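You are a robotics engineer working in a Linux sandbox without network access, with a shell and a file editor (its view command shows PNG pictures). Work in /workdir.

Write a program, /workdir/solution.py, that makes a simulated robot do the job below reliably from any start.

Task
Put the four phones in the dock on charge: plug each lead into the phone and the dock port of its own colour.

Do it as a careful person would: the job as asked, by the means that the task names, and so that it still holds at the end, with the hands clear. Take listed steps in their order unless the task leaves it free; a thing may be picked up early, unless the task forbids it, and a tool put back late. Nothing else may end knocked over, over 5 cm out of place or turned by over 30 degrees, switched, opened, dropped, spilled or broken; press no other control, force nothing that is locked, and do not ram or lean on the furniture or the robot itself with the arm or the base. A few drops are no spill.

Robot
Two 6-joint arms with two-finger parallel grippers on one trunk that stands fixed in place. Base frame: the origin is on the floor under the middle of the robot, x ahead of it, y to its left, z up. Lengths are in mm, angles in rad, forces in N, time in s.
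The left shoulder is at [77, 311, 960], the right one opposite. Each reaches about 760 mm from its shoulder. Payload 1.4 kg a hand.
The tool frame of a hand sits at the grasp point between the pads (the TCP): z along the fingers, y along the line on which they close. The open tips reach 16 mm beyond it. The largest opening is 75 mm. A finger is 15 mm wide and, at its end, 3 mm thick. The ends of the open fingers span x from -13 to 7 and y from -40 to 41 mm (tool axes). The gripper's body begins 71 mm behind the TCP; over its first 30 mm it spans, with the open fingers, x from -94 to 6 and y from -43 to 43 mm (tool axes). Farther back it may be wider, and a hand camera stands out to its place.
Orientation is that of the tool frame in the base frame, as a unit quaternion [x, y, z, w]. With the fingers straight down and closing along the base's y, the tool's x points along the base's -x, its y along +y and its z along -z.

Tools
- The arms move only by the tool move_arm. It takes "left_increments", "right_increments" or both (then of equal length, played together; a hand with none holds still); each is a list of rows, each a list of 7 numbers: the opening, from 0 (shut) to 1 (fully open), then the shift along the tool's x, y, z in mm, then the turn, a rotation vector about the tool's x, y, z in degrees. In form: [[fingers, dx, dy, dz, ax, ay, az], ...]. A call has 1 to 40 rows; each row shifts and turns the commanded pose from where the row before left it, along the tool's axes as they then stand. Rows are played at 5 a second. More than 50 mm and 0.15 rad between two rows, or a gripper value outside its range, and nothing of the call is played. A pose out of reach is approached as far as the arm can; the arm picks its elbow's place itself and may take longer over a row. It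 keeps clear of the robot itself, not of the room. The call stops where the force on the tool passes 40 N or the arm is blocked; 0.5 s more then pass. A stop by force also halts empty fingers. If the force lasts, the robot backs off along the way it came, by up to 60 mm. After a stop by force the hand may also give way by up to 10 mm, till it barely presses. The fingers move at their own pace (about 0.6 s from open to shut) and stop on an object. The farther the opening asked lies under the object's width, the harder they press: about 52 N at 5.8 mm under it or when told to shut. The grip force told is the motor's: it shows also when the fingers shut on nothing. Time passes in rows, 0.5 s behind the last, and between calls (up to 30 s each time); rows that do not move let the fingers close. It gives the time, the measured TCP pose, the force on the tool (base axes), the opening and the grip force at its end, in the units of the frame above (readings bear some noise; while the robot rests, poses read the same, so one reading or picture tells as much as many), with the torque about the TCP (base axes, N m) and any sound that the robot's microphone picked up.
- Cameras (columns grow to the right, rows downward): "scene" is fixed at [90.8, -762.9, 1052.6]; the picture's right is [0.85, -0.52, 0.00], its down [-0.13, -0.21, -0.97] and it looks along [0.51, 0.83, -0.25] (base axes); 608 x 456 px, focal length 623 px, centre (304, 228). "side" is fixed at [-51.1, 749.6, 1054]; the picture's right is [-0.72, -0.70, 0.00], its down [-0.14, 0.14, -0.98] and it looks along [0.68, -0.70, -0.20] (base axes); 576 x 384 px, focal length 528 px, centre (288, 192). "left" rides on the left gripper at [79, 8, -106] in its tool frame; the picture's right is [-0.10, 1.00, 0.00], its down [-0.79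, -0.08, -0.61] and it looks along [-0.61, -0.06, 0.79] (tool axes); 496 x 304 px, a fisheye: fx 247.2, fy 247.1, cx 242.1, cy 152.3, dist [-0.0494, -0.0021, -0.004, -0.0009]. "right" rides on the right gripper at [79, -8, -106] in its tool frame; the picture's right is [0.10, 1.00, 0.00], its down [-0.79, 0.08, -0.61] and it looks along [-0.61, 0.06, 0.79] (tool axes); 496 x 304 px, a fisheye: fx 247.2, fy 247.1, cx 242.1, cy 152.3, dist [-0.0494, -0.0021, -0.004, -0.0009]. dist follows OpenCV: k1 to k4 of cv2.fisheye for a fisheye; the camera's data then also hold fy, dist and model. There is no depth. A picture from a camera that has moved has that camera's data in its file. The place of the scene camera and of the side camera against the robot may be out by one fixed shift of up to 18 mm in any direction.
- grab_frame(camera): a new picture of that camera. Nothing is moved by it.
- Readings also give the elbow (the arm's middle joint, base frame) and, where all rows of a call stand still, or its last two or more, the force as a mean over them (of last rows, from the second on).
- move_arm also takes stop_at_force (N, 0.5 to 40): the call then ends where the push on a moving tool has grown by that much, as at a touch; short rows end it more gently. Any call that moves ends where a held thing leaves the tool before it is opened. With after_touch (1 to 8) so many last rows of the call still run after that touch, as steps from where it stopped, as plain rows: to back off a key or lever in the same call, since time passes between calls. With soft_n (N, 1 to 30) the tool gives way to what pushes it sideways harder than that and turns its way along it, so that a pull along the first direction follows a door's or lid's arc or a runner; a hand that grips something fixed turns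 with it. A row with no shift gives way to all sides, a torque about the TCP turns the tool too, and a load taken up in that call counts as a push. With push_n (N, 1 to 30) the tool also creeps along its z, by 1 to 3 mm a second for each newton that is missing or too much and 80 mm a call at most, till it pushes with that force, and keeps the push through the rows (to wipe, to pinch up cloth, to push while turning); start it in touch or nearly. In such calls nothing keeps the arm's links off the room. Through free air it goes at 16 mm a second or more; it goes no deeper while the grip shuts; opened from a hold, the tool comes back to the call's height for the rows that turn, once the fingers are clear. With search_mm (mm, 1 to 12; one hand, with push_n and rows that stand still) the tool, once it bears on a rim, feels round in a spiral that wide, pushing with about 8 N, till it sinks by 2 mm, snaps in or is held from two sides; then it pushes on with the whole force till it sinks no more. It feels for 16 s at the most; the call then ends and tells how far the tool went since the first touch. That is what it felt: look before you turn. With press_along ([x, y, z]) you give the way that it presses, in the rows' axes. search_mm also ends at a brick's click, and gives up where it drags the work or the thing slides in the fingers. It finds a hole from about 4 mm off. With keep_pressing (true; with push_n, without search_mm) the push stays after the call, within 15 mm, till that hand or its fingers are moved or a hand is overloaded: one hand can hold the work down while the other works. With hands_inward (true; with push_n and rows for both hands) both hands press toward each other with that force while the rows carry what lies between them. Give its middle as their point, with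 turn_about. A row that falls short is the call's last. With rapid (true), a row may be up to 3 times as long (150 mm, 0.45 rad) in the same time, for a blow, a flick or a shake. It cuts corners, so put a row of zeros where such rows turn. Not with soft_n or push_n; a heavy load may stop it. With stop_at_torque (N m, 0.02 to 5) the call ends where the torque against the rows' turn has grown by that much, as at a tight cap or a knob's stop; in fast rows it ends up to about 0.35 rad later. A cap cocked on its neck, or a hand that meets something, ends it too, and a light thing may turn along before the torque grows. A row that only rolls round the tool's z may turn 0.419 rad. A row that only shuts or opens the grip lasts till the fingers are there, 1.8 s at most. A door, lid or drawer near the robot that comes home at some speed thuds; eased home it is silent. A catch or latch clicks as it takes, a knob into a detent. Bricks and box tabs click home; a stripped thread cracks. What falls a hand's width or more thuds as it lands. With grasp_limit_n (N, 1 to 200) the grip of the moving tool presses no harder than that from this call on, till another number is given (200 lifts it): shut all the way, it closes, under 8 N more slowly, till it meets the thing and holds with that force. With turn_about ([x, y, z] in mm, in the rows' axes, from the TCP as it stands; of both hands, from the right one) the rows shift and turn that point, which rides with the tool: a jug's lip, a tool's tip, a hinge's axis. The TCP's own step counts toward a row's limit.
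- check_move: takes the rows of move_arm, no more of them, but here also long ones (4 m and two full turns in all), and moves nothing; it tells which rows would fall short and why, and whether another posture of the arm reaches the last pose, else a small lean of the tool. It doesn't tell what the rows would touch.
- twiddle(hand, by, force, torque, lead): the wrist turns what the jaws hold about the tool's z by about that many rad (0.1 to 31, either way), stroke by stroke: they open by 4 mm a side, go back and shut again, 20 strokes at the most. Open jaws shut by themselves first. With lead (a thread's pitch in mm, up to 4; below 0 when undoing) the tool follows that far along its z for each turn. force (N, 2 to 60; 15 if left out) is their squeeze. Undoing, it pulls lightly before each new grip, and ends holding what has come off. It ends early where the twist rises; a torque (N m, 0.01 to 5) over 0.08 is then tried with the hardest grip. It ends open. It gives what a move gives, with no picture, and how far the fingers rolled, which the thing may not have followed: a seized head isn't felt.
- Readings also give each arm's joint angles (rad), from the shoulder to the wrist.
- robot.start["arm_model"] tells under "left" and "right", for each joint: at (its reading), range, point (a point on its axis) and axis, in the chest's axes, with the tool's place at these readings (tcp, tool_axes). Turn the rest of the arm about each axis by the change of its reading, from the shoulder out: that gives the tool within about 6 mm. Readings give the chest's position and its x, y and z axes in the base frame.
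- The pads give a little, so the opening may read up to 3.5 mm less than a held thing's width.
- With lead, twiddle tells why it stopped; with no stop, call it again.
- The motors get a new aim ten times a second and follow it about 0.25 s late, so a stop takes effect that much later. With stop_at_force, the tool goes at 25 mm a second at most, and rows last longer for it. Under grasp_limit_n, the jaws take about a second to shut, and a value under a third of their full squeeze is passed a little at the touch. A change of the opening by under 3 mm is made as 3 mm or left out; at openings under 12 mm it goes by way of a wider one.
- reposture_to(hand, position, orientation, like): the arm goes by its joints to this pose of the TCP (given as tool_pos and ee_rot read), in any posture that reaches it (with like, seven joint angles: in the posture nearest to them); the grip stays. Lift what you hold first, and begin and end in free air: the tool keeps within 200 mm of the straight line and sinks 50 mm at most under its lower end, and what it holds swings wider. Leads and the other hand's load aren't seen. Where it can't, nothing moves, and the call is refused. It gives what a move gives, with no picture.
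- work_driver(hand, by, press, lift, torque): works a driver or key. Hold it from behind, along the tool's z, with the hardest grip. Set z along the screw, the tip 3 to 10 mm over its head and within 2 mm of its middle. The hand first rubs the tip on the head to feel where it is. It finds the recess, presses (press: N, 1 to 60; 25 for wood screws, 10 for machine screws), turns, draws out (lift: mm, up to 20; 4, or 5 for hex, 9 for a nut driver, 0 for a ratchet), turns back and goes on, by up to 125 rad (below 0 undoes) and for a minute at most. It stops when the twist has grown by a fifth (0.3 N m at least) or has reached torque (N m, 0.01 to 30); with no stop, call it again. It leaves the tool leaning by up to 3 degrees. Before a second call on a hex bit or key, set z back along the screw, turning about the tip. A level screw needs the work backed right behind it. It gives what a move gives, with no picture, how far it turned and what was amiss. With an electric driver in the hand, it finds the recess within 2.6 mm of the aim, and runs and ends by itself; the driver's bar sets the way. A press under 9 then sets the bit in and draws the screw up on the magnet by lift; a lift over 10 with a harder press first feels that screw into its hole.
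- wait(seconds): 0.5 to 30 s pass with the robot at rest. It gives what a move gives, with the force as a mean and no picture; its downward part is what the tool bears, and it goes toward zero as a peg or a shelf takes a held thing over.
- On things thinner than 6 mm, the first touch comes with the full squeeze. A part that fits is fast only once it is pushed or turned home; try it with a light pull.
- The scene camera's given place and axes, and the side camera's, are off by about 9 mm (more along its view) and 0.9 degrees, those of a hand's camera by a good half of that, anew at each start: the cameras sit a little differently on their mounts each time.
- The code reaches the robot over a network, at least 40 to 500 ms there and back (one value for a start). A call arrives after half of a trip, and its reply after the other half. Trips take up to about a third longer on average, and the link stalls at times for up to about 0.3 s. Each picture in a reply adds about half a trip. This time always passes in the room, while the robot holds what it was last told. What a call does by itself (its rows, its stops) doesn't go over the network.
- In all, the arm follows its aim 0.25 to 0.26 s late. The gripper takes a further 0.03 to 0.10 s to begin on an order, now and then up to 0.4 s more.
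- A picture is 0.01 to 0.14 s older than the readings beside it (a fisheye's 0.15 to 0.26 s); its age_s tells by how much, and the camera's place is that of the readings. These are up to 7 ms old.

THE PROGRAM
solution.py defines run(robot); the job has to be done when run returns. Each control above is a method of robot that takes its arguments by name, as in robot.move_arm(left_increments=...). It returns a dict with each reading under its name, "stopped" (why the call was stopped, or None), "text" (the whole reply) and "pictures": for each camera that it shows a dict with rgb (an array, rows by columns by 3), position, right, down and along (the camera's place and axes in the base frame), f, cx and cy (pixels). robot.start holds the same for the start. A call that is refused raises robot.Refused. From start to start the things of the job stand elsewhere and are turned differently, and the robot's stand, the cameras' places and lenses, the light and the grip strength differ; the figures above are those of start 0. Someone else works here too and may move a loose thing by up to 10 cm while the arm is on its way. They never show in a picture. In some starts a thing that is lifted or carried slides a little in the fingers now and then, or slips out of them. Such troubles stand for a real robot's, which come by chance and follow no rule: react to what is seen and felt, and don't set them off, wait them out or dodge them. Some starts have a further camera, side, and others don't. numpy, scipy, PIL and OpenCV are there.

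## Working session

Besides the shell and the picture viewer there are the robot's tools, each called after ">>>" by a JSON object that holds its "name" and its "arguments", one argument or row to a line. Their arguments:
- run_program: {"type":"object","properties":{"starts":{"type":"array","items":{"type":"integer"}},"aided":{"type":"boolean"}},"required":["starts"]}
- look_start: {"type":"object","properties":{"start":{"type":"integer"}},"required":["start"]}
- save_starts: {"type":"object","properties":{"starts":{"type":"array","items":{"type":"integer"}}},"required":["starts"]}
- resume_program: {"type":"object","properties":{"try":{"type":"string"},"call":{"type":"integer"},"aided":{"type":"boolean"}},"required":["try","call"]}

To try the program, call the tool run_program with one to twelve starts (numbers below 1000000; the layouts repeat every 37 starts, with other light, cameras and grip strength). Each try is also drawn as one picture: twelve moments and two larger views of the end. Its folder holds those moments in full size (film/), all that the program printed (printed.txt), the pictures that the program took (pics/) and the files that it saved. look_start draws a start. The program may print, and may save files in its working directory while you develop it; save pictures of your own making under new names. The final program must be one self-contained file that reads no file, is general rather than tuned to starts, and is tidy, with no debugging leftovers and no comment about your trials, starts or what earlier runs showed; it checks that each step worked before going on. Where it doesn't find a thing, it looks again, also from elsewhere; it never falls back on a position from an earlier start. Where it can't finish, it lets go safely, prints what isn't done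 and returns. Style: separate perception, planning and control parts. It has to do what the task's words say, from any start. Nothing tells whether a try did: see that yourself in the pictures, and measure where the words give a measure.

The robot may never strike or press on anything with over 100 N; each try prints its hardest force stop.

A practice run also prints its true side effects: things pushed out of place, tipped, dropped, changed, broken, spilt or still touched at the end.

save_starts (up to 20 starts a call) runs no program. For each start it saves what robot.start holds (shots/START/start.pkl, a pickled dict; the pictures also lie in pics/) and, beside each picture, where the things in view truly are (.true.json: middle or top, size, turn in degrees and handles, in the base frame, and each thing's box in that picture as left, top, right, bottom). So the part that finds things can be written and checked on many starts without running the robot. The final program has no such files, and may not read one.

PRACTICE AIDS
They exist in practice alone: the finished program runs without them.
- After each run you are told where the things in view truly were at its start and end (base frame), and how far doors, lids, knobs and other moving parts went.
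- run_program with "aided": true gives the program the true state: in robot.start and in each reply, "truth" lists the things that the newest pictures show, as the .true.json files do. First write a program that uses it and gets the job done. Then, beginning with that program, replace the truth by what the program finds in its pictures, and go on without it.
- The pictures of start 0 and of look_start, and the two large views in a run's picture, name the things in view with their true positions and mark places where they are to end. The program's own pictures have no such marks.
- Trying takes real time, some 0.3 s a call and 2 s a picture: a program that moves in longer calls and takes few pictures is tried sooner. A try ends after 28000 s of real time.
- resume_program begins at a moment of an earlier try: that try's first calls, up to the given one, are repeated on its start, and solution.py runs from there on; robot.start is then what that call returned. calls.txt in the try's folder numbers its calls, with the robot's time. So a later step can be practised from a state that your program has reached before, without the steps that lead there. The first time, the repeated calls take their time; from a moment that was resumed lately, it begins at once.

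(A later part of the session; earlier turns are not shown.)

```bash
cd /workdir; cat src/a_head.py src/b_perception.py
```

```text
"""Put the four phones in the dock on charge.

Each lead goes with its wide plug into the dock port of its colour and with its slim plug
into the phone of its colour. All fine work is guided by the hand cameras.

Lengths are in mm, forces in N and turns in degrees (joint angles in rad). Unless said
otherwise, poses are in the dock frame: its origin lies on the bench under the middle of the
dock's front, x points into the dock, y to the left and z up.
"""
import contextlib
import copy
import functools
import itertools
import re
from collections import namedtuple

import cv2
import numpy as np
from scipy.ndimage import gaussian_filter1d, maximum_filter
from scipy.optimize import least_squares
from scipy.spatial.transform import Rotation

# ======================================================================================
# Shapes of the things and of the hand
# ======================================================================================

# The body of a plug and the length of its metal tip.
PlugShape = namedtuple("PlugShape", "name length width height tip")
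WIDE = PlugShape("wide", 26.0, 16.0, 9.0, 9.0)
SLIM = PlugShape("slim", 23.0, 13.0, 8.0, 7.0)
PLUG_ROUNDING = 1.0

COLOURS = ("yellow", "purple", "green", "orange")
BENCH_HEIGHT = 720.0
DOCK_DEPTH, DOCK_HALF_WIDTH, DOCK_TOP = 144.0, 185.0, 58.0
# Lowest and highest corners of the dock's body and of the phones on it.
DOCK_BOXES = [((0, -DOCK_HALF_WIDTH, 0), (DOCK_DEPTH, DOCK_HALF_WIDTH, 44)), ((0, -170, 0), (DOCK_DEPTH, 170, DOCK_TOP))]
RAILS_Y, RAIL_TOP = (164.0, 82.0, 0.0, -82.0, -164.0), 54.0
DOCK_PORTS_Y, DOCK_PORT_Z = (164.0, 82.0, -82.0, -164.0), 22.0
PHONE_PORTS_Y, PHONE_PORT_Z = (123.0, 41.0, -41.0, -123.0), 51.0

FULL_OPENING = 75.0
# The corner of the fingertips on the camera's side, in the tool frame. A "hand pose" has its
# origin there and the tool's axes.
TIP_CORNER = np.array([7.0, 0.0, 16.0])
# Sections of a finger in the hand frame: z, x of its far edge, thickness.
FINGER_SECTIONS = np.array([[0, -11, 3], [-16, -23, 6], [-36, -42, 17], [-56, -67, 29], [-74, -101, 38]], float)

X_AXIS, Y_AXIS, Z_AXIS = np.eye(3)


class Trouble(Exception):
    """A step did not work out."""


# ======================================================================================
# Geometry
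# ======================================================================================

def frame(rotation=None, origin=(0.0, 0.0, 0.0)):
    pose = np.eye(4)
    if rotation is not None:
        pose[:3, :3] = rotation
    pose[:3, 3] = origin
    return pose


def invert(pose):
    return frame(pose[:3, :3].T, -pose[:3, :3].T @ pose[:3, 3])


def carry(pose, points):
    return np.asarray(points, float) @ pose[:3, :3].T + pose[:3, 3]


def twist(vector):
    """The pose of a shift and a rotation vector."""
    return frame(cv2.Rodrigues(np.radians(np.asarray(vector[3:], float)))[0], vector[:3])


def untwist(pose):
    return np.r_[pose[:3, 3], Rotation.from_matrix(pose[:3, :3]).as_rotvec(degrees=True)]


def level(x, y, z, yaw=0.0):
    return twist([x, y, z, 0, 0, yaw])


def shifted(pose, by):
    return frame(pose[:3, :3], pose[:3, 3] + by)


def apart(pose, other):
    return float(np.linalg.norm(pose[:3, 3] - other[:3, 3]))


def heading(pose):
    """The yaw of a plug or of a hand, read from its y axis."""
    return float(np.degrees(np.arctan2(-pose[0, 1], pose[1, 1])))


def bearing(start, end):
    """The yaw of the way from one point to another."""
    return float(np.degrees(np.arctan2(end[1] - start[1], end[0] - start[0])))


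def at_height(pose, height):
    return shifted(pose, (0, 0, height - pose[2, 3]))


def flat(pose, height=0.0):
    """A level pose with the place and the heading of this one."""
    return level(*pose[:2, 3], height, heading(pose))


def hand_at(site, tilt, roll=0.0):
    """Fingers down at a level site, leaning back by tilt so that the camera looks along its x."""
    return site @ twist([0, 0, 0, roll, 0, 0]) @ twist([0, 0, 0, 0, 180 - tilt, 0])


def hand_pose(point, yaw, tilt):
    return hand_at(level(*point, yaw), tilt)


def unit(vectors):
    return vectors / (np.linalg.norm(vectors, axis=-1, keepdims=True) + 1e-9)


def rotation_of(columns):
    u, _, vt = np.linalg.svd(np.array(columns, float).T)
    return u @ vt


def in_sight(points, eye, boxes):
    """Which points can be seen from eye past the boxes."""
    seen = np.ones(points.shape[:-1], bool)
    for low, high in boxes:
        near, far = ((np.asarray(corner) + margin - eye) / (points - eye + 1e-9) for corner, margin in ((low, -2), (high, 2)))
        seen &= np.minimum(near, far).max(axis=-1) > np.minimum(1, np.maximum(near, far).min(axis=-1))
    return seen


def port_pose(slot, shape):
    """The pose of a plug that is home in its port."""
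    if shape is WIDE:
        return level(0, DOCK_PORTS_Y[slot], DOCK_PORT_Z)
    return level(0, PHONE_PORTS_Y[slot], PHONE_PORT_Z)


# ======================================================================================
# Perception
# ======================================================================================

# Spans of (log(R/G), log(B/G)) from glare to shade: the four colours, then grey, wood and other things around.
HUE_SPANS = np.array([[[0.17, -0.92], [0.2, -2.1]], [[0.22, 0.5], [0.55, 0.95]], [[-0.58, -0.36], [-1.2, -0.58]],
                      [[0.48, -0.52], [0.72, -1.25]], [[0, 0], [0.17, -0.56]], [[-0.15, -0.5], [0, -0.6]],
                      [[-0.55, 0.08], [-0.4, 0.6]], [[0.55, 0], [1.5, 0]]], np.float32)
HUES = HUE_SPANS.mean(axis=1)
DARK = -1

# Points on the edges of a model, with the way out of its paint, the way along the edge and the
# index of the paint's colour (or DARK).
Outline = namedtuple("Outline", "points outward along paint")
Fit = namedtuple("Fit", "values pose information inliers share snugness")


def join(outlines):
    return Outline(*(np.concatenate(parts) for parts in zip(*outlines)))


def select(outline, keep):
    return Outline(*(part[keep] for part in outline))


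def edge(start, end, places, outward, paint):
    start, end = np.asarray(start, float), np.asarray(end, float)
    count = len(places)
    return Outline(start + np.outer(places, end - start), np.tile(outward, (count, 1)).astype(float),
                   np.tile(unit(end - start), (count, 1)), np.full(count, paint))


def rectangle(middle, half_u, half_v, counts, paint, hole=False):
    """The outline of a painted rectangle, or of a rectangular hole in paint."""
    sides = []
    for across, along, count in ((half_v, half_u, counts[0]), (half_u, half_v, counts[1])):
        places = np.linspace(0.14, 0.86, count) if count > 1 else [0.5]
        for side in (across, -across):
            sides.append(edge(middle + side - along, middle + side + along, places,
                              unit(-side if hole else side), paint))
    return join(sides)


def dock_outline(paints, eye, plug_boxes):
    """The coloured squares on the dock's front, the ports and the screens, as far as seen from eye."""
    front, top = [], []
    for slot, paint in enumerate(paints):
        port, phone_port = port_pose(slot, WIDE)[:3, 3], port_pose(slot, SLIM)[:3, 3]
        front += [rectangle(port - 0.8 * Z_AXIS, 15 * Y_AXIS, 14.65 * Z_AXIS, (8, 8), paint),
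                  rectangle(port, 7.05 * Y_AXIS, 3.25 * Z_AXIS, (5, 1), paint, hole=True),
                  rectangle(phone_port, 5.5 * Y_AXIS, 2.2 * Z_AXIS, (4, 2), paint, hole=True)]
        screen = np.array([69.8, phone_port[1], DOCK_TOP])
        top.append(rectangle(screen, 63.7 * X_AXIS, 30.5 * Y_AXIS, (14, 6), paint, hole=True))
    outline = join([select(face, unit(eye - face.points) @ normal > 0.14)
                    for face, normal in ((join(front), -X_AXIS), (join(top), Z_AXIS))])
    return select(outline, in_sight(outline.points, eye, plug_boxes))


def fingertip_outline(opening):
    """The fingertips as the hand's own camera sees them, in the hand frame."""
    parts = []
    for side in (1, -1):
        corners = np.array([[0, 5.6, -16], [0, 2.75, 0], [0, 0, 0], [-11, 0, -0.2], [-23, 0, -13.6]])
        corners[:, 1] = side * (corners[:, 1] + opening / 2)
        places = (np.linspace(0.05, 0.88, 8), (0.35, 0.5, 0.65), np.linspace(0.25, 0.9, 4), np.linspace(0.15, 0.95, 6))
        outwards = (side * Y_AXIS, Z_AXIS, -side * Y_AXIS, -side * Y_AXIS)
        parts += [edge(a, b, p, o, DARK) for a, b, p, o in zip(corners, corners[1:], places, outwards)]
    return join(parts)


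def plug_outline(shape, paint, eye):
    """The silhouette of a plug's body from eye, less what its cord hides.

    The plug frame has its origin where the metal tip leaves the body, and x along the tip.
    """
    half = np.array([shape.length, shape.width, shape.height]) / 2 - PLUG_ROUNDING
    middle = np.array([-shape.length / 2, 0, 0])
    parts = []
    for axis, count in enumerate((7, 9, 4)):
        along = np.eye(3)[axis]
        for signs in itertools.product((1, -1), repeat=2):
            corner = np.insert(np.array(signs, float), axis, 0.0)
            centre = middle + corner * half
            normal = unit(np.cross(along, eye - centre))
            normal *= np.sign(normal @ corner)
            if np.all(normal * corner >= 0):
                rim, reach = centre + PLUG_ROUNDING * normal, along * (half[axis] - 0.8)
                parts.append(edge(rim - reach, rim + reach, np.linspace(0, 1, count), normal, paint))
    outline = join(parts)
    cord = np.outer(-shape.length - np.arange(0, 22, 2.0), X_AXIS) - eye
    sights = unit(outline.points - eye)
    misses = np.linalg.norm(np.cross(sights[:, None], cord[None]), axis=2)
    return select(outline, (misses > np.interp(np.arange(11), (0, 5), (4.2, 3.3))).all(axis=1))


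class Picture:
    """A picture of a hand camera, with its lens and a map of how like each colour it is."""

    def __init__(self, data):
        self.rgb = data["rgb"].astype(np.float32)
        self.focal = np.array([data["f"], data.get("fy", data["f"])])
        self.centre = np.array([data["cx"], data["cy"]])
        self.lens = np.r_[np.array(data["dist"])[::-1], 1.0]
        self.read_pose = frame(rotation_of([data["right"], data["down"], data["along"]]), data["position"])
        smooth = cv2.GaussianBlur(self.rgb, (0, 0), 0.7) + 3
        self.hue = np.log(smooth[..., [0, 2]] / smooth[..., 1:2])
        offset, span = self.hue[:, :, None] - HUE_SPANS[:, 0], HUE_SPANS[:, 1] - HUE_SPANS[:, 0]
        offset -= np.clip((offset * span).sum(axis=-1) / (span ** 2).sum(axis=-1), 0, 1)[..., None] * span
        distance = (offset ** 2).sum(axis=-1) / (2 * 0.14 ** 2)
        weight = np.exp(distance.min(axis=-1, keepdims=True) - distance)
        self.brightness = smooth.max(axis=-1)
        lit = (cv2.GaussianBlur(self.brightness, (0, 0), 1.5) > 12).astype(np.float32)
        self.visible = cv2.erode(lit, np.ones((7, 7), np.uint8), borderValue=0)
        self.likeness = (weight / weight.sum(axis=-1, keepdims=True))[..., :4] * lit[..., None]

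    def project(self, points):
        radius = np.hypot(points[..., 0], points[..., 1]) + 1e-9
        angle = np.arctan2(radius, points[..., 2])
        bent = np.where(angle < 1.45, angle * np.polyval(self.lens, angle ** 2), 9.0)
        return points[..., :2] * (bent / radius)[..., None] * self.focal + self.centre

    @staticmethod
    def sample(image, pixels):
        flat = pixels.reshape(-1, 2).astype(np.float32)
        grid = np.vstack([flat, np.zeros((-len(flat) % 512, 2), np.float32)]).reshape(-1, 512, 2)
        values = cv2.remap(image, grid, None, cv2.INTER_LINEAR).reshape(-1, *image.shape[2:])
        return values[:len(flat)].reshape(pixels.shape[:-1] + image.shape[2:])

    def hide(self, points):
        """Take what a body with these corners covers out of the visible part."""
        hull = cv2.convexHull(np.rint(self.project(points)).astype(np.int32))
        cv2.fillConvexPoly(self.visible, hull, 0.0)
        cv2.polylines(self.visible, [hull], True, 0.0, 3)

    def hide_fingers(self, hand_in_camera, opening):
        for side in (1, -1):
            rings = [[[x, side * (opening / 2 + y), z] for x, y in ((0, 0), (0, thick), (far, 0), (far / 2, thick))]
                     for z, far, thick in FINGER_SECTIONS]
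            for low, high in zip(rings, rings[1:]):
                self.hide(carry(hand_in_camera, low + high))


def find_edges(picture, pose, outline, reach, masked, on_bench):
    """Search across each point of an outline for its edge, up to reach pixels either way.

    Returns the places found, the directions of search and which of them can be trusted.
    """
    pixels = picture.project(carry(pose, outline.points))
    along = unit(picture.project(carry(pose, outline.points + outline.along)) - pixels)
    across = np.c_[along[:, 1], -along[:, 0]]
    scale = ((picture.project(carry(pose, outline.points + outline.outward)) - pixels) * across).sum(axis=1)
    across *= np.sign(scale)[:, None]
    steps = np.arange(-reach - 3, reach + 3.01, 0.5)
    line = pixels[:, None] + steps[:, None] * across[:, None]
    rgb = sum(picture.sample(picture.rgb, line + 0.8 * k * along[:, None]) for k in (-1, 0, 1)) / 3
    change = 2 * gaussian_filter1d(rgb, 1.2, axis=1, order=1)
    contrast = np.linalg.norm(change - 0.6 * change.mean(axis=2, keepdims=True), axis=2)
    inner, outer = slice(2, -10), slice(10, -2)
    if DARK in outline.paint:
        light = rgb.max(axis=2)
        fitting = 1.0 * (light[:, outer] > 1.4 * light[:, inner]) * (light[:, inner] < 110)
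    else:
        likeness = np.take_along_axis(picture.sample(picture.likeness, line), outline.paint[:, None, None], 2)[..., 0]
        colour = np.linalg.norm(rgb - rgb.mean(axis=2, keepdims=True), axis=2) * likeness
        fitting = np.where((likeness[:, inner] > 0.3) & (colour[:, outer] < 0.6 * colour[:, inner]), 1.0, 0.25 * (reach <= 2))
        if on_bench:
            hue = picture.sample(picture.hue, line)
            gain = ((hue[:, inner] - hue[:, outer]) * unit(HUES[outline.paint, None] - hue[:, outer])).sum(axis=2)
            plain = picture.sample(picture.likeness, line)[:, outer].sum(axis=2) < 0.3
            fitting = np.maximum(fitting, plain * np.clip((gain - 0.06) / 0.25, 0, 1))
    fitting *= (contrast[:, 6:-6] >= contrast[:, 5:-7]) & (contrast[:, 6:-6] > contrast[:, 7:-5])
    score = fitting * contrast[:, 6:-6] * np.exp(-0.5 * (steps[6:-6] / (0.8 * reach)) ** 2)
    rows, best = np.arange(len(pixels)), score.argmax(axis=1) + 6
    before, peak, after = contrast[rows, best - 1], contrast[rows, best], contrast[rows, best + 1]
    offset = steps[best] + 0.25 * np.clip((before - after) / np.minimum(before - 2 * peak + after, -1e-6), -2, 2)
    seen = np.abs(scale) > 0.25
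    if masked:
        seen &= picture.sample(picture.visible, pixels) > 0.99
    return pixels + offset[:, None] * across, across, seen & (score.max(axis=1) > 1.2), seen


def fit_outline(picture, outline, place, spread, start=None, reaches=(3, 2, 1.5), masked=True):
< truncated lines 332-373 >
....sum(axis=1)
    start = np.r_[shifts[score.argmax()], 0, 0, 0]
    fits = [fit_outline(picture, outline, lambda v: invert(given_mount @ twist(v)), [8, 8, 15, 0.4, 0.4, 0.4],
                        start, masked=False) for picture in pictures]
    best = max(fit.share for fit in fits)
    good = [fit.values for fit in fits if fit.share > 0.8 * best]
    return given_mount @ twist(np.median(good, axis=0)) if best > 0.8 else None


def dock_marks():
    """Points that show the colour of a slot (positive weight) or must not: x, y, z, slot, weight."""
    marks = []
    for slot, (port_y, phone_y) in enumerate(zip(DOCK_PORTS_Y, PHONE_PORTS_Y)):
        marks += [(0, port_y + y, DOCK_PORT_Z + z, slot, 1.0) for y in (-10, 10) for z in (-9, 8)]
        marks += [(0, port_y + y, DOCK_PORT_Z + z, slot, -0.7) for y, z in ((-24, 0), (24, 0), (0, -23))]
        marks += [(0, phone_y + y, PHONE_PORT_Z + 1, slot, 1.0) for y in (-26, -14, 14, 26)]
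        marks += [(x, phone_y + y, DOCK_TOP - 1, slot, 0.7) for x in (20, 55, 90, 125) for y in (-33.5, 33.5)]
        marks += [(x, phone_y + y, DOCK_TOP, slot, -0.7) for x in (22, 110) for y in (-16, 16)]
    return np.array(marks, float)


def score_dock_poses(picture, poses, blur):
    """For each pose of the dock in the camera, how well each slot shows each colour."""
    marks = dock_marks()
    points = np.einsum("kij,nj->kni", poses[:, :3, :3], marks[:, :3]) + poses[:, None, :3, 3]
    shown = picture.sample(cv2.GaussianBlur(picture.likeness, (0, 0), blur), picture.project(points))
    return (shown * marks[:, 4, None].astype(np.float32)).reshape(len(poses), 4, -1, 4).sum(axis=2)


def search_dock(picture, camera):
    """Search the bench for the dock. Returns its pose in camera's frame of reference and the
    colours of its slots from left to right, or None."""
    orders = np.array(list(itertools.permutations(range(4))))
    to_camera = invert(camera)
    best, spans = np.array([470.0, 0.0, BENCH_HEIGHT, 0.0]), ((220, 7), (330, 7), (0, 1), (24, 6))
    for blur in (3.0, 1.5, 0.8):
        grid = best + np.array(list(itertools.product(*(np.arange(-s, s + 0.1, step) for s, step in spans))))
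        turns = Rotation.from_rotvec(np.outer(grid[:, 3], Z_AXIS), degrees=True).as_matrix()
        poses = np.tile(np.eye(4), (len(grid), 1, 1))
        poses[:, :3, :3], poses[:, :3, 3] = turns, grid[:, :3]
        shown = np.concatenate([score_dock_poses(picture, to_camera @ part, blur)
                                for part in np.array_split(poses, 1 + len(poses) // 4000)])
        totals = shown[:, np.arange(4), orders].sum(axis=2)
        index, order = np.unravel_index(totals.argmax(), totals.shape)
        best, spans = grid[index], ((18, 3), (18, 3), (18, 6), (6, 1.5))
    if totals.max() < 14 or np.sort(shown[index, np.arange(4), orders[order]])[1] < 1.5:
        return None
    return level(*best), tuple(orders[order])


def fit_dock(picture, hand, mount, doubt, paints, plug_boxes):
    """Fit the dock's edges; the values are the correction of the expected hand pose, whose
    covariance is doubt."""
    outline = dock_outline(paints, (hand @ mount)[:3, 3], plug_boxes)
    if len(outline.points) < 30:
        return None
    spread = 2 * np.sqrt(np.diag(doubt)) + 0.3

    def place(values):
        return invert(hand @ twist(values) @ mount)

    fit = fit_outline(picture, outline, place, spread)
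    start, scatter = np.zeros(6), np.linalg.cholesky(doubt + 1e-4 * np.eye(6))
    if fit.share < 0.75:
        random = np.random.default_rng(0)
        for size, blur in ((1.3, 3.0), (0.5, 1.5), (0.2, 0.8)):
            trials = start + size * random.normal(size=(1500, 6)) @ scatter.T
            shown = score_dock_poses(picture, np.array([place(trial) for trial in trials]), blur)
            start = trials[shown[:, np.arange(4), paints].sum(axis=1).argmax()]
        fit = max(fit, fit_outline(picture, outline, place, spread, start, (5, 3, 2, 1.5)), key=lambda f: f.inliers)
    return fit if fit.share > 0.58 and fit.inliers > 35 else None


def fit_plug(picture, camera, shape, paint, pose, spread, reaches=(3, 2, 1.5), with_front=True):
    """Fit a plug's silhouette near an expected pose. Returns the fit and the pose found."""
    centre = frame(origin=(-shape.length / 2, 0, 0))

    def outline(eye):
        edges = plug_outline(shape, paint, eye)
        return select(edges, with_front | (edges.points[:, 0] < -3))

    fit = fit_outline(picture, outline, lambda v: invert(camera) @ pose @ centre @ twist(v) @ invert(centre),
                      spread, reaches=reaches)
    return fit, camera @ fit.pose


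class BenchMap:
    """A picture's colours laid out on the bench at the height of a lying plug, 1 mm a cell.

    What the fingers or the given boxes hide is left out.
    """

    def __init__(self, picture, camera, boxes, middle, radius):
        self.corner = np.asarray(middle[:2], float) - radius
        x, y = np.meshgrid(*(self.corner[:, None] + np.arange(2 * radius + 1)))
        cells, eye = np.dstack([x, y, np.full_like(x, 4.5)]), camera[:3, 3]
        pixels = picture.project(carry(invert(camera), cells))
        seen = (picture.sample(picture.visible, pixels) > 0.99) & (np.hypot(x - eye[0], y - eye[1]) < 2.2 * eye[2])
        self.seen = (seen & in_sight(cells, eye, boxes)).astype(np.float32)
        self.likeness = picture.sample(picture.likeness, pixels) * self.seen[..., None]

    def at(self, points):
        return Picture.sample(self.likeness, np.asarray(points)[..., :2] - self.corner)

    def share_seen(self, points):
        return Picture.sample(self.seen, np.asarray(points)[..., :2] - self.corner).mean()

    def is_bare(self, paint, place):
        """Whether the bench shows about a place, but no plug of this colour."""
        disc = [place[:2] + (x, y) for x in range(-12, 13, 2) for y in range(-12, 13, 2) if np.hypot(x, y) <= 12]
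        seen = self.share_seen(disc)
        return seen > 0.5 and self.at(disc)[:, paint].mean() < 0.25 * seen

    def plug_candidates(self, paint, count):
        """The most plug-like places of a colour: the body's middle and its yaw."""
        x, y = np.meshgrid(*[np.arange(-24, 25.0)] * 2)
        yaws = np.arange(-180, 180, 7.5)
        image = np.ascontiguousarray(self.likeness[..., paint])
        scores = []
        for yaw in np.radians(yaws):
            along, across = x * np.cos(yaw) + y * np.sin(yaw), y * np.cos(yaw) - x * np.sin(yaw)
            body = (np.abs(along) < 11) & (np.abs(across) < 5.5)
            neck = (np.abs(along + 18) < 4) & (np.abs(across) < 2)
            shoulders = (np.abs(along + 19) < 3) & (np.abs(np.abs(across) - 6) < 1.5)
            ahead = (np.abs(along - 19.5) < 2.5) & (np.abs(across) < 7)
            sides = []
            for side in (1, -1):
                flank = (np.abs(along) < 12) & (np.abs(across - 11.5 * side) < 2)
                parts = (1, body), (0.4, neck), (-0.3, shoulders), (-0.7, flank), (-0.5, ahead)
                kernel = sum(weight * part / part.sum() for weight, part in parts).astype(np.float32)
                sides.append(cv2.filter2D(image, -1, kernel, borderType=cv2.BORDER_CONSTANT))
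            # The lead's other plug may lie against one side.
            scores.append(0.7 * np.maximum(*sides) + 0.3 * np.minimum(*sides))
        score = np.max(scores, axis=0)
        peaks = np.argwhere((score == maximum_filter(score, 15)) & (score > 0.55))
        peaks = sorted(peaks, key=lambda peak: -score[tuple(peak)])[:count]
        return [(self.corner + (column, row), yaws[np.argmax([s[row, column] for s in scores])]) for row, column in peaks]

    def follow_cord(self, paint, plug, shape):
        """Poses along the cord from a plug's rear, 5 mm apart, each with x towards the plug."""
        bends = np.array([0, -5, 5, -10, 10, -18, 18, -28, 28])
        point, yaw, sites = carry(plug, [-shape.length - 8, 0, 0])[:2], heading(plug), []
        for _ in range(36):
            ways = -np.c_[np.cos(np.radians(yaw + bends)), np.sin(np.radians(yaw + bends))]
            shown = np.sqrt(self.at(point + ways[:, None] * np.arange(3, 16, 2)[:, None])[..., paint]).mean(axis=1)
            best = np.argmax(shown - 0.002 * np.abs(bends))
            point, yaw = point + 5 * ways[best], yaw + bends[best]
            sites.append(level(*point, 0, yaw))
        return sites

    def cord_near(self, paint, site):
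        """The pose of the cord next to an expected one, or None."""
        trials = [site @ level(0, y, 0, yaw) for y in np.arange(-16, 16.1, 1) for yaw in np.arange(-30, 31, 5)]
        strips = np.array([[[x, y, 0] for x in range(-12, 13, 2)] for y in (0, -1, 1, -6, 6)])
        scores = [self.at(carry(trial, strips))[..., paint].mean(axis=1) @ (0.4, 0.3, 0.3, -0.5, -0.5) for trial in trials]
        return trials[np.argmax(scores)] if max(scores) > 0.25 else None


# A plug seen lying on the bench: how well it fitted, from how far, and the map that it was found on.
Lying = namedtuple("Lying", "shape paint pose quality distance bench")


def middle_of(plug):
    return carry(plug.pose, -plug.shape.length / 2 * X_AXIS)


def coincide(plug, other):
    """Whether two sightings are of the same body."""
    return np.linalg.norm((middle_of(plug) - middle_of(other))[:2]) < 12


def best_reading(sightings, worth):
    """The sightings, one of each shape at the most, that are worth most together."""
    pairs = [pair for pair in itertools.combinations(sightings, 2) if pair[0].shape is not pair[1].shape and not coincide(*pair)]
    return list(max([(), *zip(sightings), *pairs], key=lambda plugs: sum(map(worth, plugs))))


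def find_plugs(picture, camera, bench, paint, shapes):
    """The plugs of one lead that a picture shows lying on the bench."""
    found = []
    for place, yaw in bench.plug_candidates(paint, 4):
        for shape in shapes:
            pose = level(*place, shape.height / 2, yaw) @ level(shape.length / 2, 0, 0)
            fit, pose = fit_plug(picture, camera, shape, paint, pose, [8, 8, 1.5, 2, 2, 15], (5, 3, 2, 1.5))
            rim = carry(pose, [[x, y, 0] for x in (-shape.length - 3, 2) for y in (-3, 3)])
            neck = bench.at(carry(pose, [[-shape.length - 4, 0, 0]]))[0, paint]
            tip = picture.sample(picture.likeness, picture.project(carry(fit.pose, [[3.5, 0, shape.height / 2]])))[0, paint]
            if fit.share > 0.5 and fit.inliers >= 10 and bench.share_seen(rim) > 0.7 and neck > 0.3:
                quality = fit.snugness - abs(fit.values[2]) / 20 - 0.4 * tip
                found.append(Lying(shape, paint, pose, quality, apart(camera, pose), bench))
    return best_reading(found, lambda plug: plug.quality - 0.37)


def merge_sightings(old, new, bench):
    """Of two sightings of one body the newer is kept, unless it is from much farther away. An
    old one is also dropped where a new map shows the bench bare."""
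    old = [plug for plug in old if not bench.is_bare(plug.paint, middle_of(plug))
           and not any(coincide(plug, other) and other.distance < plug.distance + 40 for other in new)]
    return old + [plug for plug in new if not any(coincide(plug, other) for other in old)]


def refine_plug(picture, camera, shape, paint, pose):
    """The pose of a plug that lies at a known height near an expected one, or None."""
    fits = [fit_plug(picture, camera, shape, paint, pose @ level(x, y, 0), [4, 4, 0.3, 1, 1, 4], (5, 3, 2, 1.5))
            for x, y in ((0, 0), (-7, 0), (7, 0), (0, 5), (0, -5), (-7, 5), (-7, -5))]
    fit, pose = max(fits, key=lambda entry: entry[0].inliers)
    return pose if fit.share > 0.45 and fit.inliers >= 10 else None


def paint_shown(picture, camera, shape, paint, pose):
    """How much of its colour shows on the rear half of a plug that is expected to have this pose."""
    rear = [[x - shape.length, y, shape.height / 2] for x in (1.5, 5, 9) for y in (-3.5, 0, 3.5)]
    return picture.sample(picture.likeness, picture.project(carry(invert(camera) @ pose, rear)))[:, paint].mean()


def find_held_plug(picture, mount, shape, paint, held):
    """The pose of a plug between the pads (in the hand frame), or None if it does not show.

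    It was taken as held, but may have slid or tipped since. That shows in three edges: its tint
    begins at the bottom of its rear and ends at the front of its top, and the light changes
    between these two faces.
    """
    eye = carry(invert(held), mount[:3, 3])
    pivot = frame(origin=(13 - shape.length, 0, 0))
    across = unit(np.cross(Y_AXIS, eye - pivot[:3, 3]))
    offsets = np.arange(-9, 9.01, 0.1)
    tint, top = picture.hue @ unit(HUES[paint]).astype(np.float32), shape.height / 2 - 0.3
    corners = np.array([[0.3 - shape.length, 0, -top], [0.3 - shape.length, 0, top], [-1.4, 0, top]])

    def step_in(image, corner, shares):
        line = corner + np.outer(shares, shape.width * Y_AXIS)
        pixels = picture.project(carry(invert(mount) @ held, line + offsets[:, None, None] * across))
        return 10 * gaussian_filter1d(picture.sample(image, pixels).mean(axis=1), 4, order=1)

    flanks, middle = np.array([-0.38, -0.32, -0.26, 0.26, 0.32, 0.38]), np.linspace(-0.33, 0.33, 9)
    steps = (np.minimum(step_in(tint, corners[0], flanks), 0.3),
             np.minimum(np.abs(step_in(np.log(picture.brightness + 5), corners[1], flanks)), 0.25),
             -2 * step_in(tint, corners[2], middle))
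    best = (0, None, None)
    for pitch in np.arange(-30, 30.1, 0.5):
        tipped = pivot @ twist([0, 0, 0, 0, pitch, 0]) @ invert(pivot)
        bottom, rear, front = (np.interp(offsets + moved, offsets, step) for moved, step in zip((carry(tipped, corners) - corners) @ across, steps))
        likely = 0.3 * np.exp(-(pitch / 5) ** 2 - (offsets / 1.5) ** 2) - (pitch / 50) ** 2
        score = (bottom + rear + front + likely) * (front > 0.2)
        if score.max() > best[0]:
            best = score.max(), pitch, offsets[score.argmax()] + (carry(tipped, corners[2]) - corners[2]) @ across
    if best[1] is None:
        return None
    tipped = pivot @ twist([0, 0, 0, 0, best[1] * np.clip(abs(best[1]) / 3 - 1, 0, 1), 0]) @ invert(pivot)
    return held @ shifted(tipped, (best[2] - (carry(tipped, corners[2]) - corners[2]) @ across) * across)


def find_seated_plug(picture, camera, shape, paint, port):
    """How far a plug stands out of its port, or None if it does not show there.

    Its front is left out of the fit, since the port around it has the same colour. Its cord may turn it a little.
    """
    fits = [fit_plug(picture, camera, shape, paint, port @ level(-out, 0, 0, yaw), [4, 0.4, 0.3, 0.4, 1, 0.7], with_front=False)
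            for yaw in (0, 3, -3, 6, -6) for out in (0, shape.tip / 2, shape.tip)]
    fit, pose = max(fits, key=lambda entry: entry[0].inliers)
    if fit.share < 0.45 or fit.inliers < 9 or paint_shown(picture, camera, shape, paint, pose) < 0.5:
        return None
    return port[0, 3] - pose[0, 3]
```

```bash
cd /workdir; sed -n 328,376p src/b_perception.py >/dev/null; cat src/a_head.py src/b_perception.py | sed -n 330,375p; cat src/c_model.py
```

```text
def fit_outline(picture, outline, place, spread, start=None, reaches=(3, 2, 1.5), masked=True):
    """Fit a model's edges to a picture.

    place(values) is the model's pose in the camera, and the values are expected to be zero
    within spread. outline is an Outline, or a function of the camera's place in the model.
    """
    spread = np.asarray(spread, float)
    values = np.zeros(len(spread)) if start is None else np.array(start, float)
    for reach in reaches:
        pose = place(values)
        edges = outline(invert(pose)[:3, 3]) if callable(outline) else outline
        found, across, good, seen = find_edges(picture, pose, edges, reach, masked, callable(outline))
        points, found, across = edges.points[good], found[good], across[good]
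        noise = max(0.4, reach / 4)

        def misfit(trial):
            return ((picture.project(carry(place(trial), points)) - found) * across).sum(axis=1) / noise

        for _ in range(4):
            error = misfit(values)
            slopes = np.stack([(misfit(values + 0.01 * step) - error) / 0.01 for step in np.eye(len(values))], axis=1)
            weighted = slopes.T / (1 + error ** 2)
            information = weighted @ slopes / 2
            values -= np.linalg.solve(information + np.diag(spread ** -2), weighted @ error / 2 + values / spread ** 2)
    errors, count = np.abs(misfit(values)) * noise, max(1, seen.sum())
    inliers = int((errors < 0.7).sum())
    return Fit(values, place(values), information, inliers, inliers / count, np.exp(-2 * errors ** 2).sum() / count)


def find_camera_mount(pictures, given_mount):
    """Where the camera truly sits on the hand, from pictures of the wide open fingers."""
    outline = fingertip_outline(FULL_OPENING)
    lateral = np.arange(-15, 15.1, 1.5)
    shifts = np.array(list(itertools.product(lateral, lateral, np.arange(-27, 27.1, 3))))
    to_camera = invert(given_mount)
    rim = carry(to_camera, outline.points)[None] - shifts[:, None]
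    outward = 1.3 * outline.outward @ to_camera[:3, :3].T
    lens = pictures[0]
    inside, outside = lens.project(rim - outward), lens.project(rim + outward)
    score = 0
    for picture in pictures:
        light = np.log(picture.brightness + 10)
        score = score + np.clip(picture.sample(light, outside) - picture.sample(light, inside), -0.3, 0.7).sum(axis=1)
    start = np.r_[shifts[score.argmax()], 0, 0, 0]
    fits = [fit_outline(picture, outline, lambda v: invert(given_mount @ twist(v)), [8, 8, 15, 0.4, 0.4, 0.4],
# ======================================================================================
# Models of an arm and of the dock
# ======================================================================================

class Chain:
    """An arm's kinematics as its motors read them: joint angles to hand pose in the base frame."""

    JOINTS = [0, 1, 3, 4, 5, 6]
    STIFFNESS = np.array([280.0, 300.0, 300.0, 15.0, 11.0, 10.0]) * 1000  # N mm / rad

    def __init__(self, start, side):
        model = start["arm_model"][side]
        chest = np.array(start["chest position"])
        self.rest = np.array(model["at"])[self.JOINTS]
        self.limits = np.array(model["range"])[self.JOINTS]
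        self.points = np.array(model["point"])[self.JOINTS] + chest
        self.axes = unit(np.array(model["axis"])[self.JOINTS])
        self.hand = frame(rotation_of(model["tool_axes"]), model["tcp"] + chest) @ frame(origin=TIP_CORNER)

    def forward(self, angles):
        """The hand pose and its Jacobian."""
        pose, points, axes = np.eye(4), [], []
        for point, axis, angle in zip(self.points, self.axes, angles - self.rest):
            points.append(carry(pose, point))
            axes.append(pose[:3, :3] @ axis)
            turn = cv2.Rodrigues(axis * angle)[0]
            pose = pose @ frame(turn, point - turn @ point)
        pose = pose @ self.hand
        return pose, np.c_[np.cross(axes, pose[:3, 3] - points), axes].T

    def inverse(self, target, angles, offsets=0.0):
        """The joint angles for a hand pose, found from angles near them, and by how much they miss it."""
        lever = np.repeat([1.0, 200.0], 3)
        for _ in range(30):
            pose, jacobian = self.forward(angles + offsets)
            turn = cv2.Rodrigues(target[:3, :3] @ pose[:3, :3].T)[0].ravel()
            miss = np.r_[target[:3, 3] - pose[:3, 3], turn] * lever
            if np.linalg.norm(miss) < 0.003:
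                break
            jacobian *= lever[:, None]
            step = np.linalg.solve(jacobian.T @ jacobian + 4 * np.eye(6), jacobian.T @ miss)
            angles = np.clip(angles + step * min(1.0, 0.4 / np.abs(step).max()), *self.limits.T)
        return angles, np.linalg.norm(miss)


class Calibration:
    """Where the hand truly is against the dock, given the joint readings: a Kalman filter.

    Its state is the dock's place and yaw in the base frame, the offsets of the joints, the
    offset of the hand, and a passing offset of the hand that fades as the arm moves on.
    """

    DOCK, JOINTS, HAND, PASSING = slice(0, 4), slice(4, 10), slice(10, 16), slice(16, 22)
    PASSING_SPREAD = np.repeat([1.5, 0.6], 3)

    def __init__(self, chain, dock):
        self.chain = chain
        self.state = np.r_[dock[:3, 3], heading(dock), np.zeros(18)]
        spread = np.r_[30, 30, 10, 8, 1.5, 1.5, 1.5, 4, 4, 4, 3, 3, 3, 1, 1, 1, self.PASSING_SPREAD]
        self.covariance = np.diag(spread ** 2.0)

    @property
    def dock(self):
        return level(*self.state[self.DOCK])

    def hand(self, angles, state=None):
        state = self.state if state is None else state
        arm = self.chain.forward(angles + np.radians(state[self.JOINTS]))[0]
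        return invert(level(*state[self.DOCK])) @ arm @ twist(state[self.HAND] + state[self.PASSING])

    def angles(self, hand, near):
        """The readings at which the hand has this pose, and by how much they miss it."""
        target = self.dock @ hand @ invert(twist(self.state[self.HAND] + self.state[self.PASSING]))
        return self.chain.inverse(target, near, np.radians(self.state[self.JOINTS]))

    def slopes(self, angles):
        back = invert(self.hand(angles))
        return np.stack([untwist(back @ self.hand(angles, self.state + 0.01 * step)) / 0.01
                         for step in np.eye(len(self.state))], axis=1)

    def doubt(self, angles):
        """The covariance of the hand's pose, in its own axes."""
        slopes = self.slopes(angles)
        return slopes @ self.covariance @ slopes.T

    def travel(self, distance):
        fading = np.ones(len(self.state))
        fading[self.PASSING] = np.exp(-distance / 200)
        self.state *= fading
        self.covariance *= np.outer(fading, fading)
        self.covariance[self.PASSING, self.PASSING] += np.diag((1 - fading[self.PASSING] ** 2) * self.PASSING_SPREAD ** 2)

    def loosen(self, play):
        """Allow for the hand to have given way by about this much, unseen by the motors."""
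        self.covariance[self.PASSING, self.PASSING] += np.diag(np.repeat([play, play / 3], 3) ** 2)

    def loosen_dock(self, play):
        """Allow for the dock to have slid by about this much."""
        self.covariance[self.DOCK, self.DOCK] += np.diag([play, play, 0, play / 3]) ** 2

    def absorb(self, angles, hand, information):
        """Take in a measured pose of the hand, with the information in it (in the hand's axes)."""
        before = self.state.copy()
        for _ in range(2):
            slopes = self.slopes(angles)
            surprise = untwist(invert(self.hand(angles)) @ hand) + slopes @ (self.state - before)
            shared = self.covariance @ slopes.T
            gain = shared @ np.linalg.solve(np.eye(6) + information @ slopes @ shared, information)
            self.state = before + gain @ surprise
        self.covariance -= gain @ shared.T
        self.covariance = (self.covariance + self.covariance.T) / 2


class Dock:
    """What both arms know of the dock: its slots' colours, the ports that may hold a plug, and
    those whose plug has been pressed home."""

    def __init__(self):
        self.paints = None
        self.occupied, self.latched = set(), set()
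        self.snaps, self.popped = 0, False

    def hear(self, reply):
        """A plug snaps when it goes home and pops when it is pulled out."""
        words = re.findall("[a-z]+", reply["text"])
        self.snaps += "snap" in words
        if "pop" in words:
            self.latched.clear()
            self.popped = True

    def plug_boxes(self, cord=10, but=None):
        """The room that the plugged plugs take, with so much of their cords."""
        boxes = []
        for slot, shape in self.occupied - {but}:
            port, half = port_pose(slot, shape)[:3, 3], np.array([0, shape.width, shape.height]) / 2
            boxes.append((port - half - (shape.length + cord) * X_AXIS, port + half))
        return boxes

    def boxes(self):
        return DOCK_BOXES + self.plug_boxes()
```

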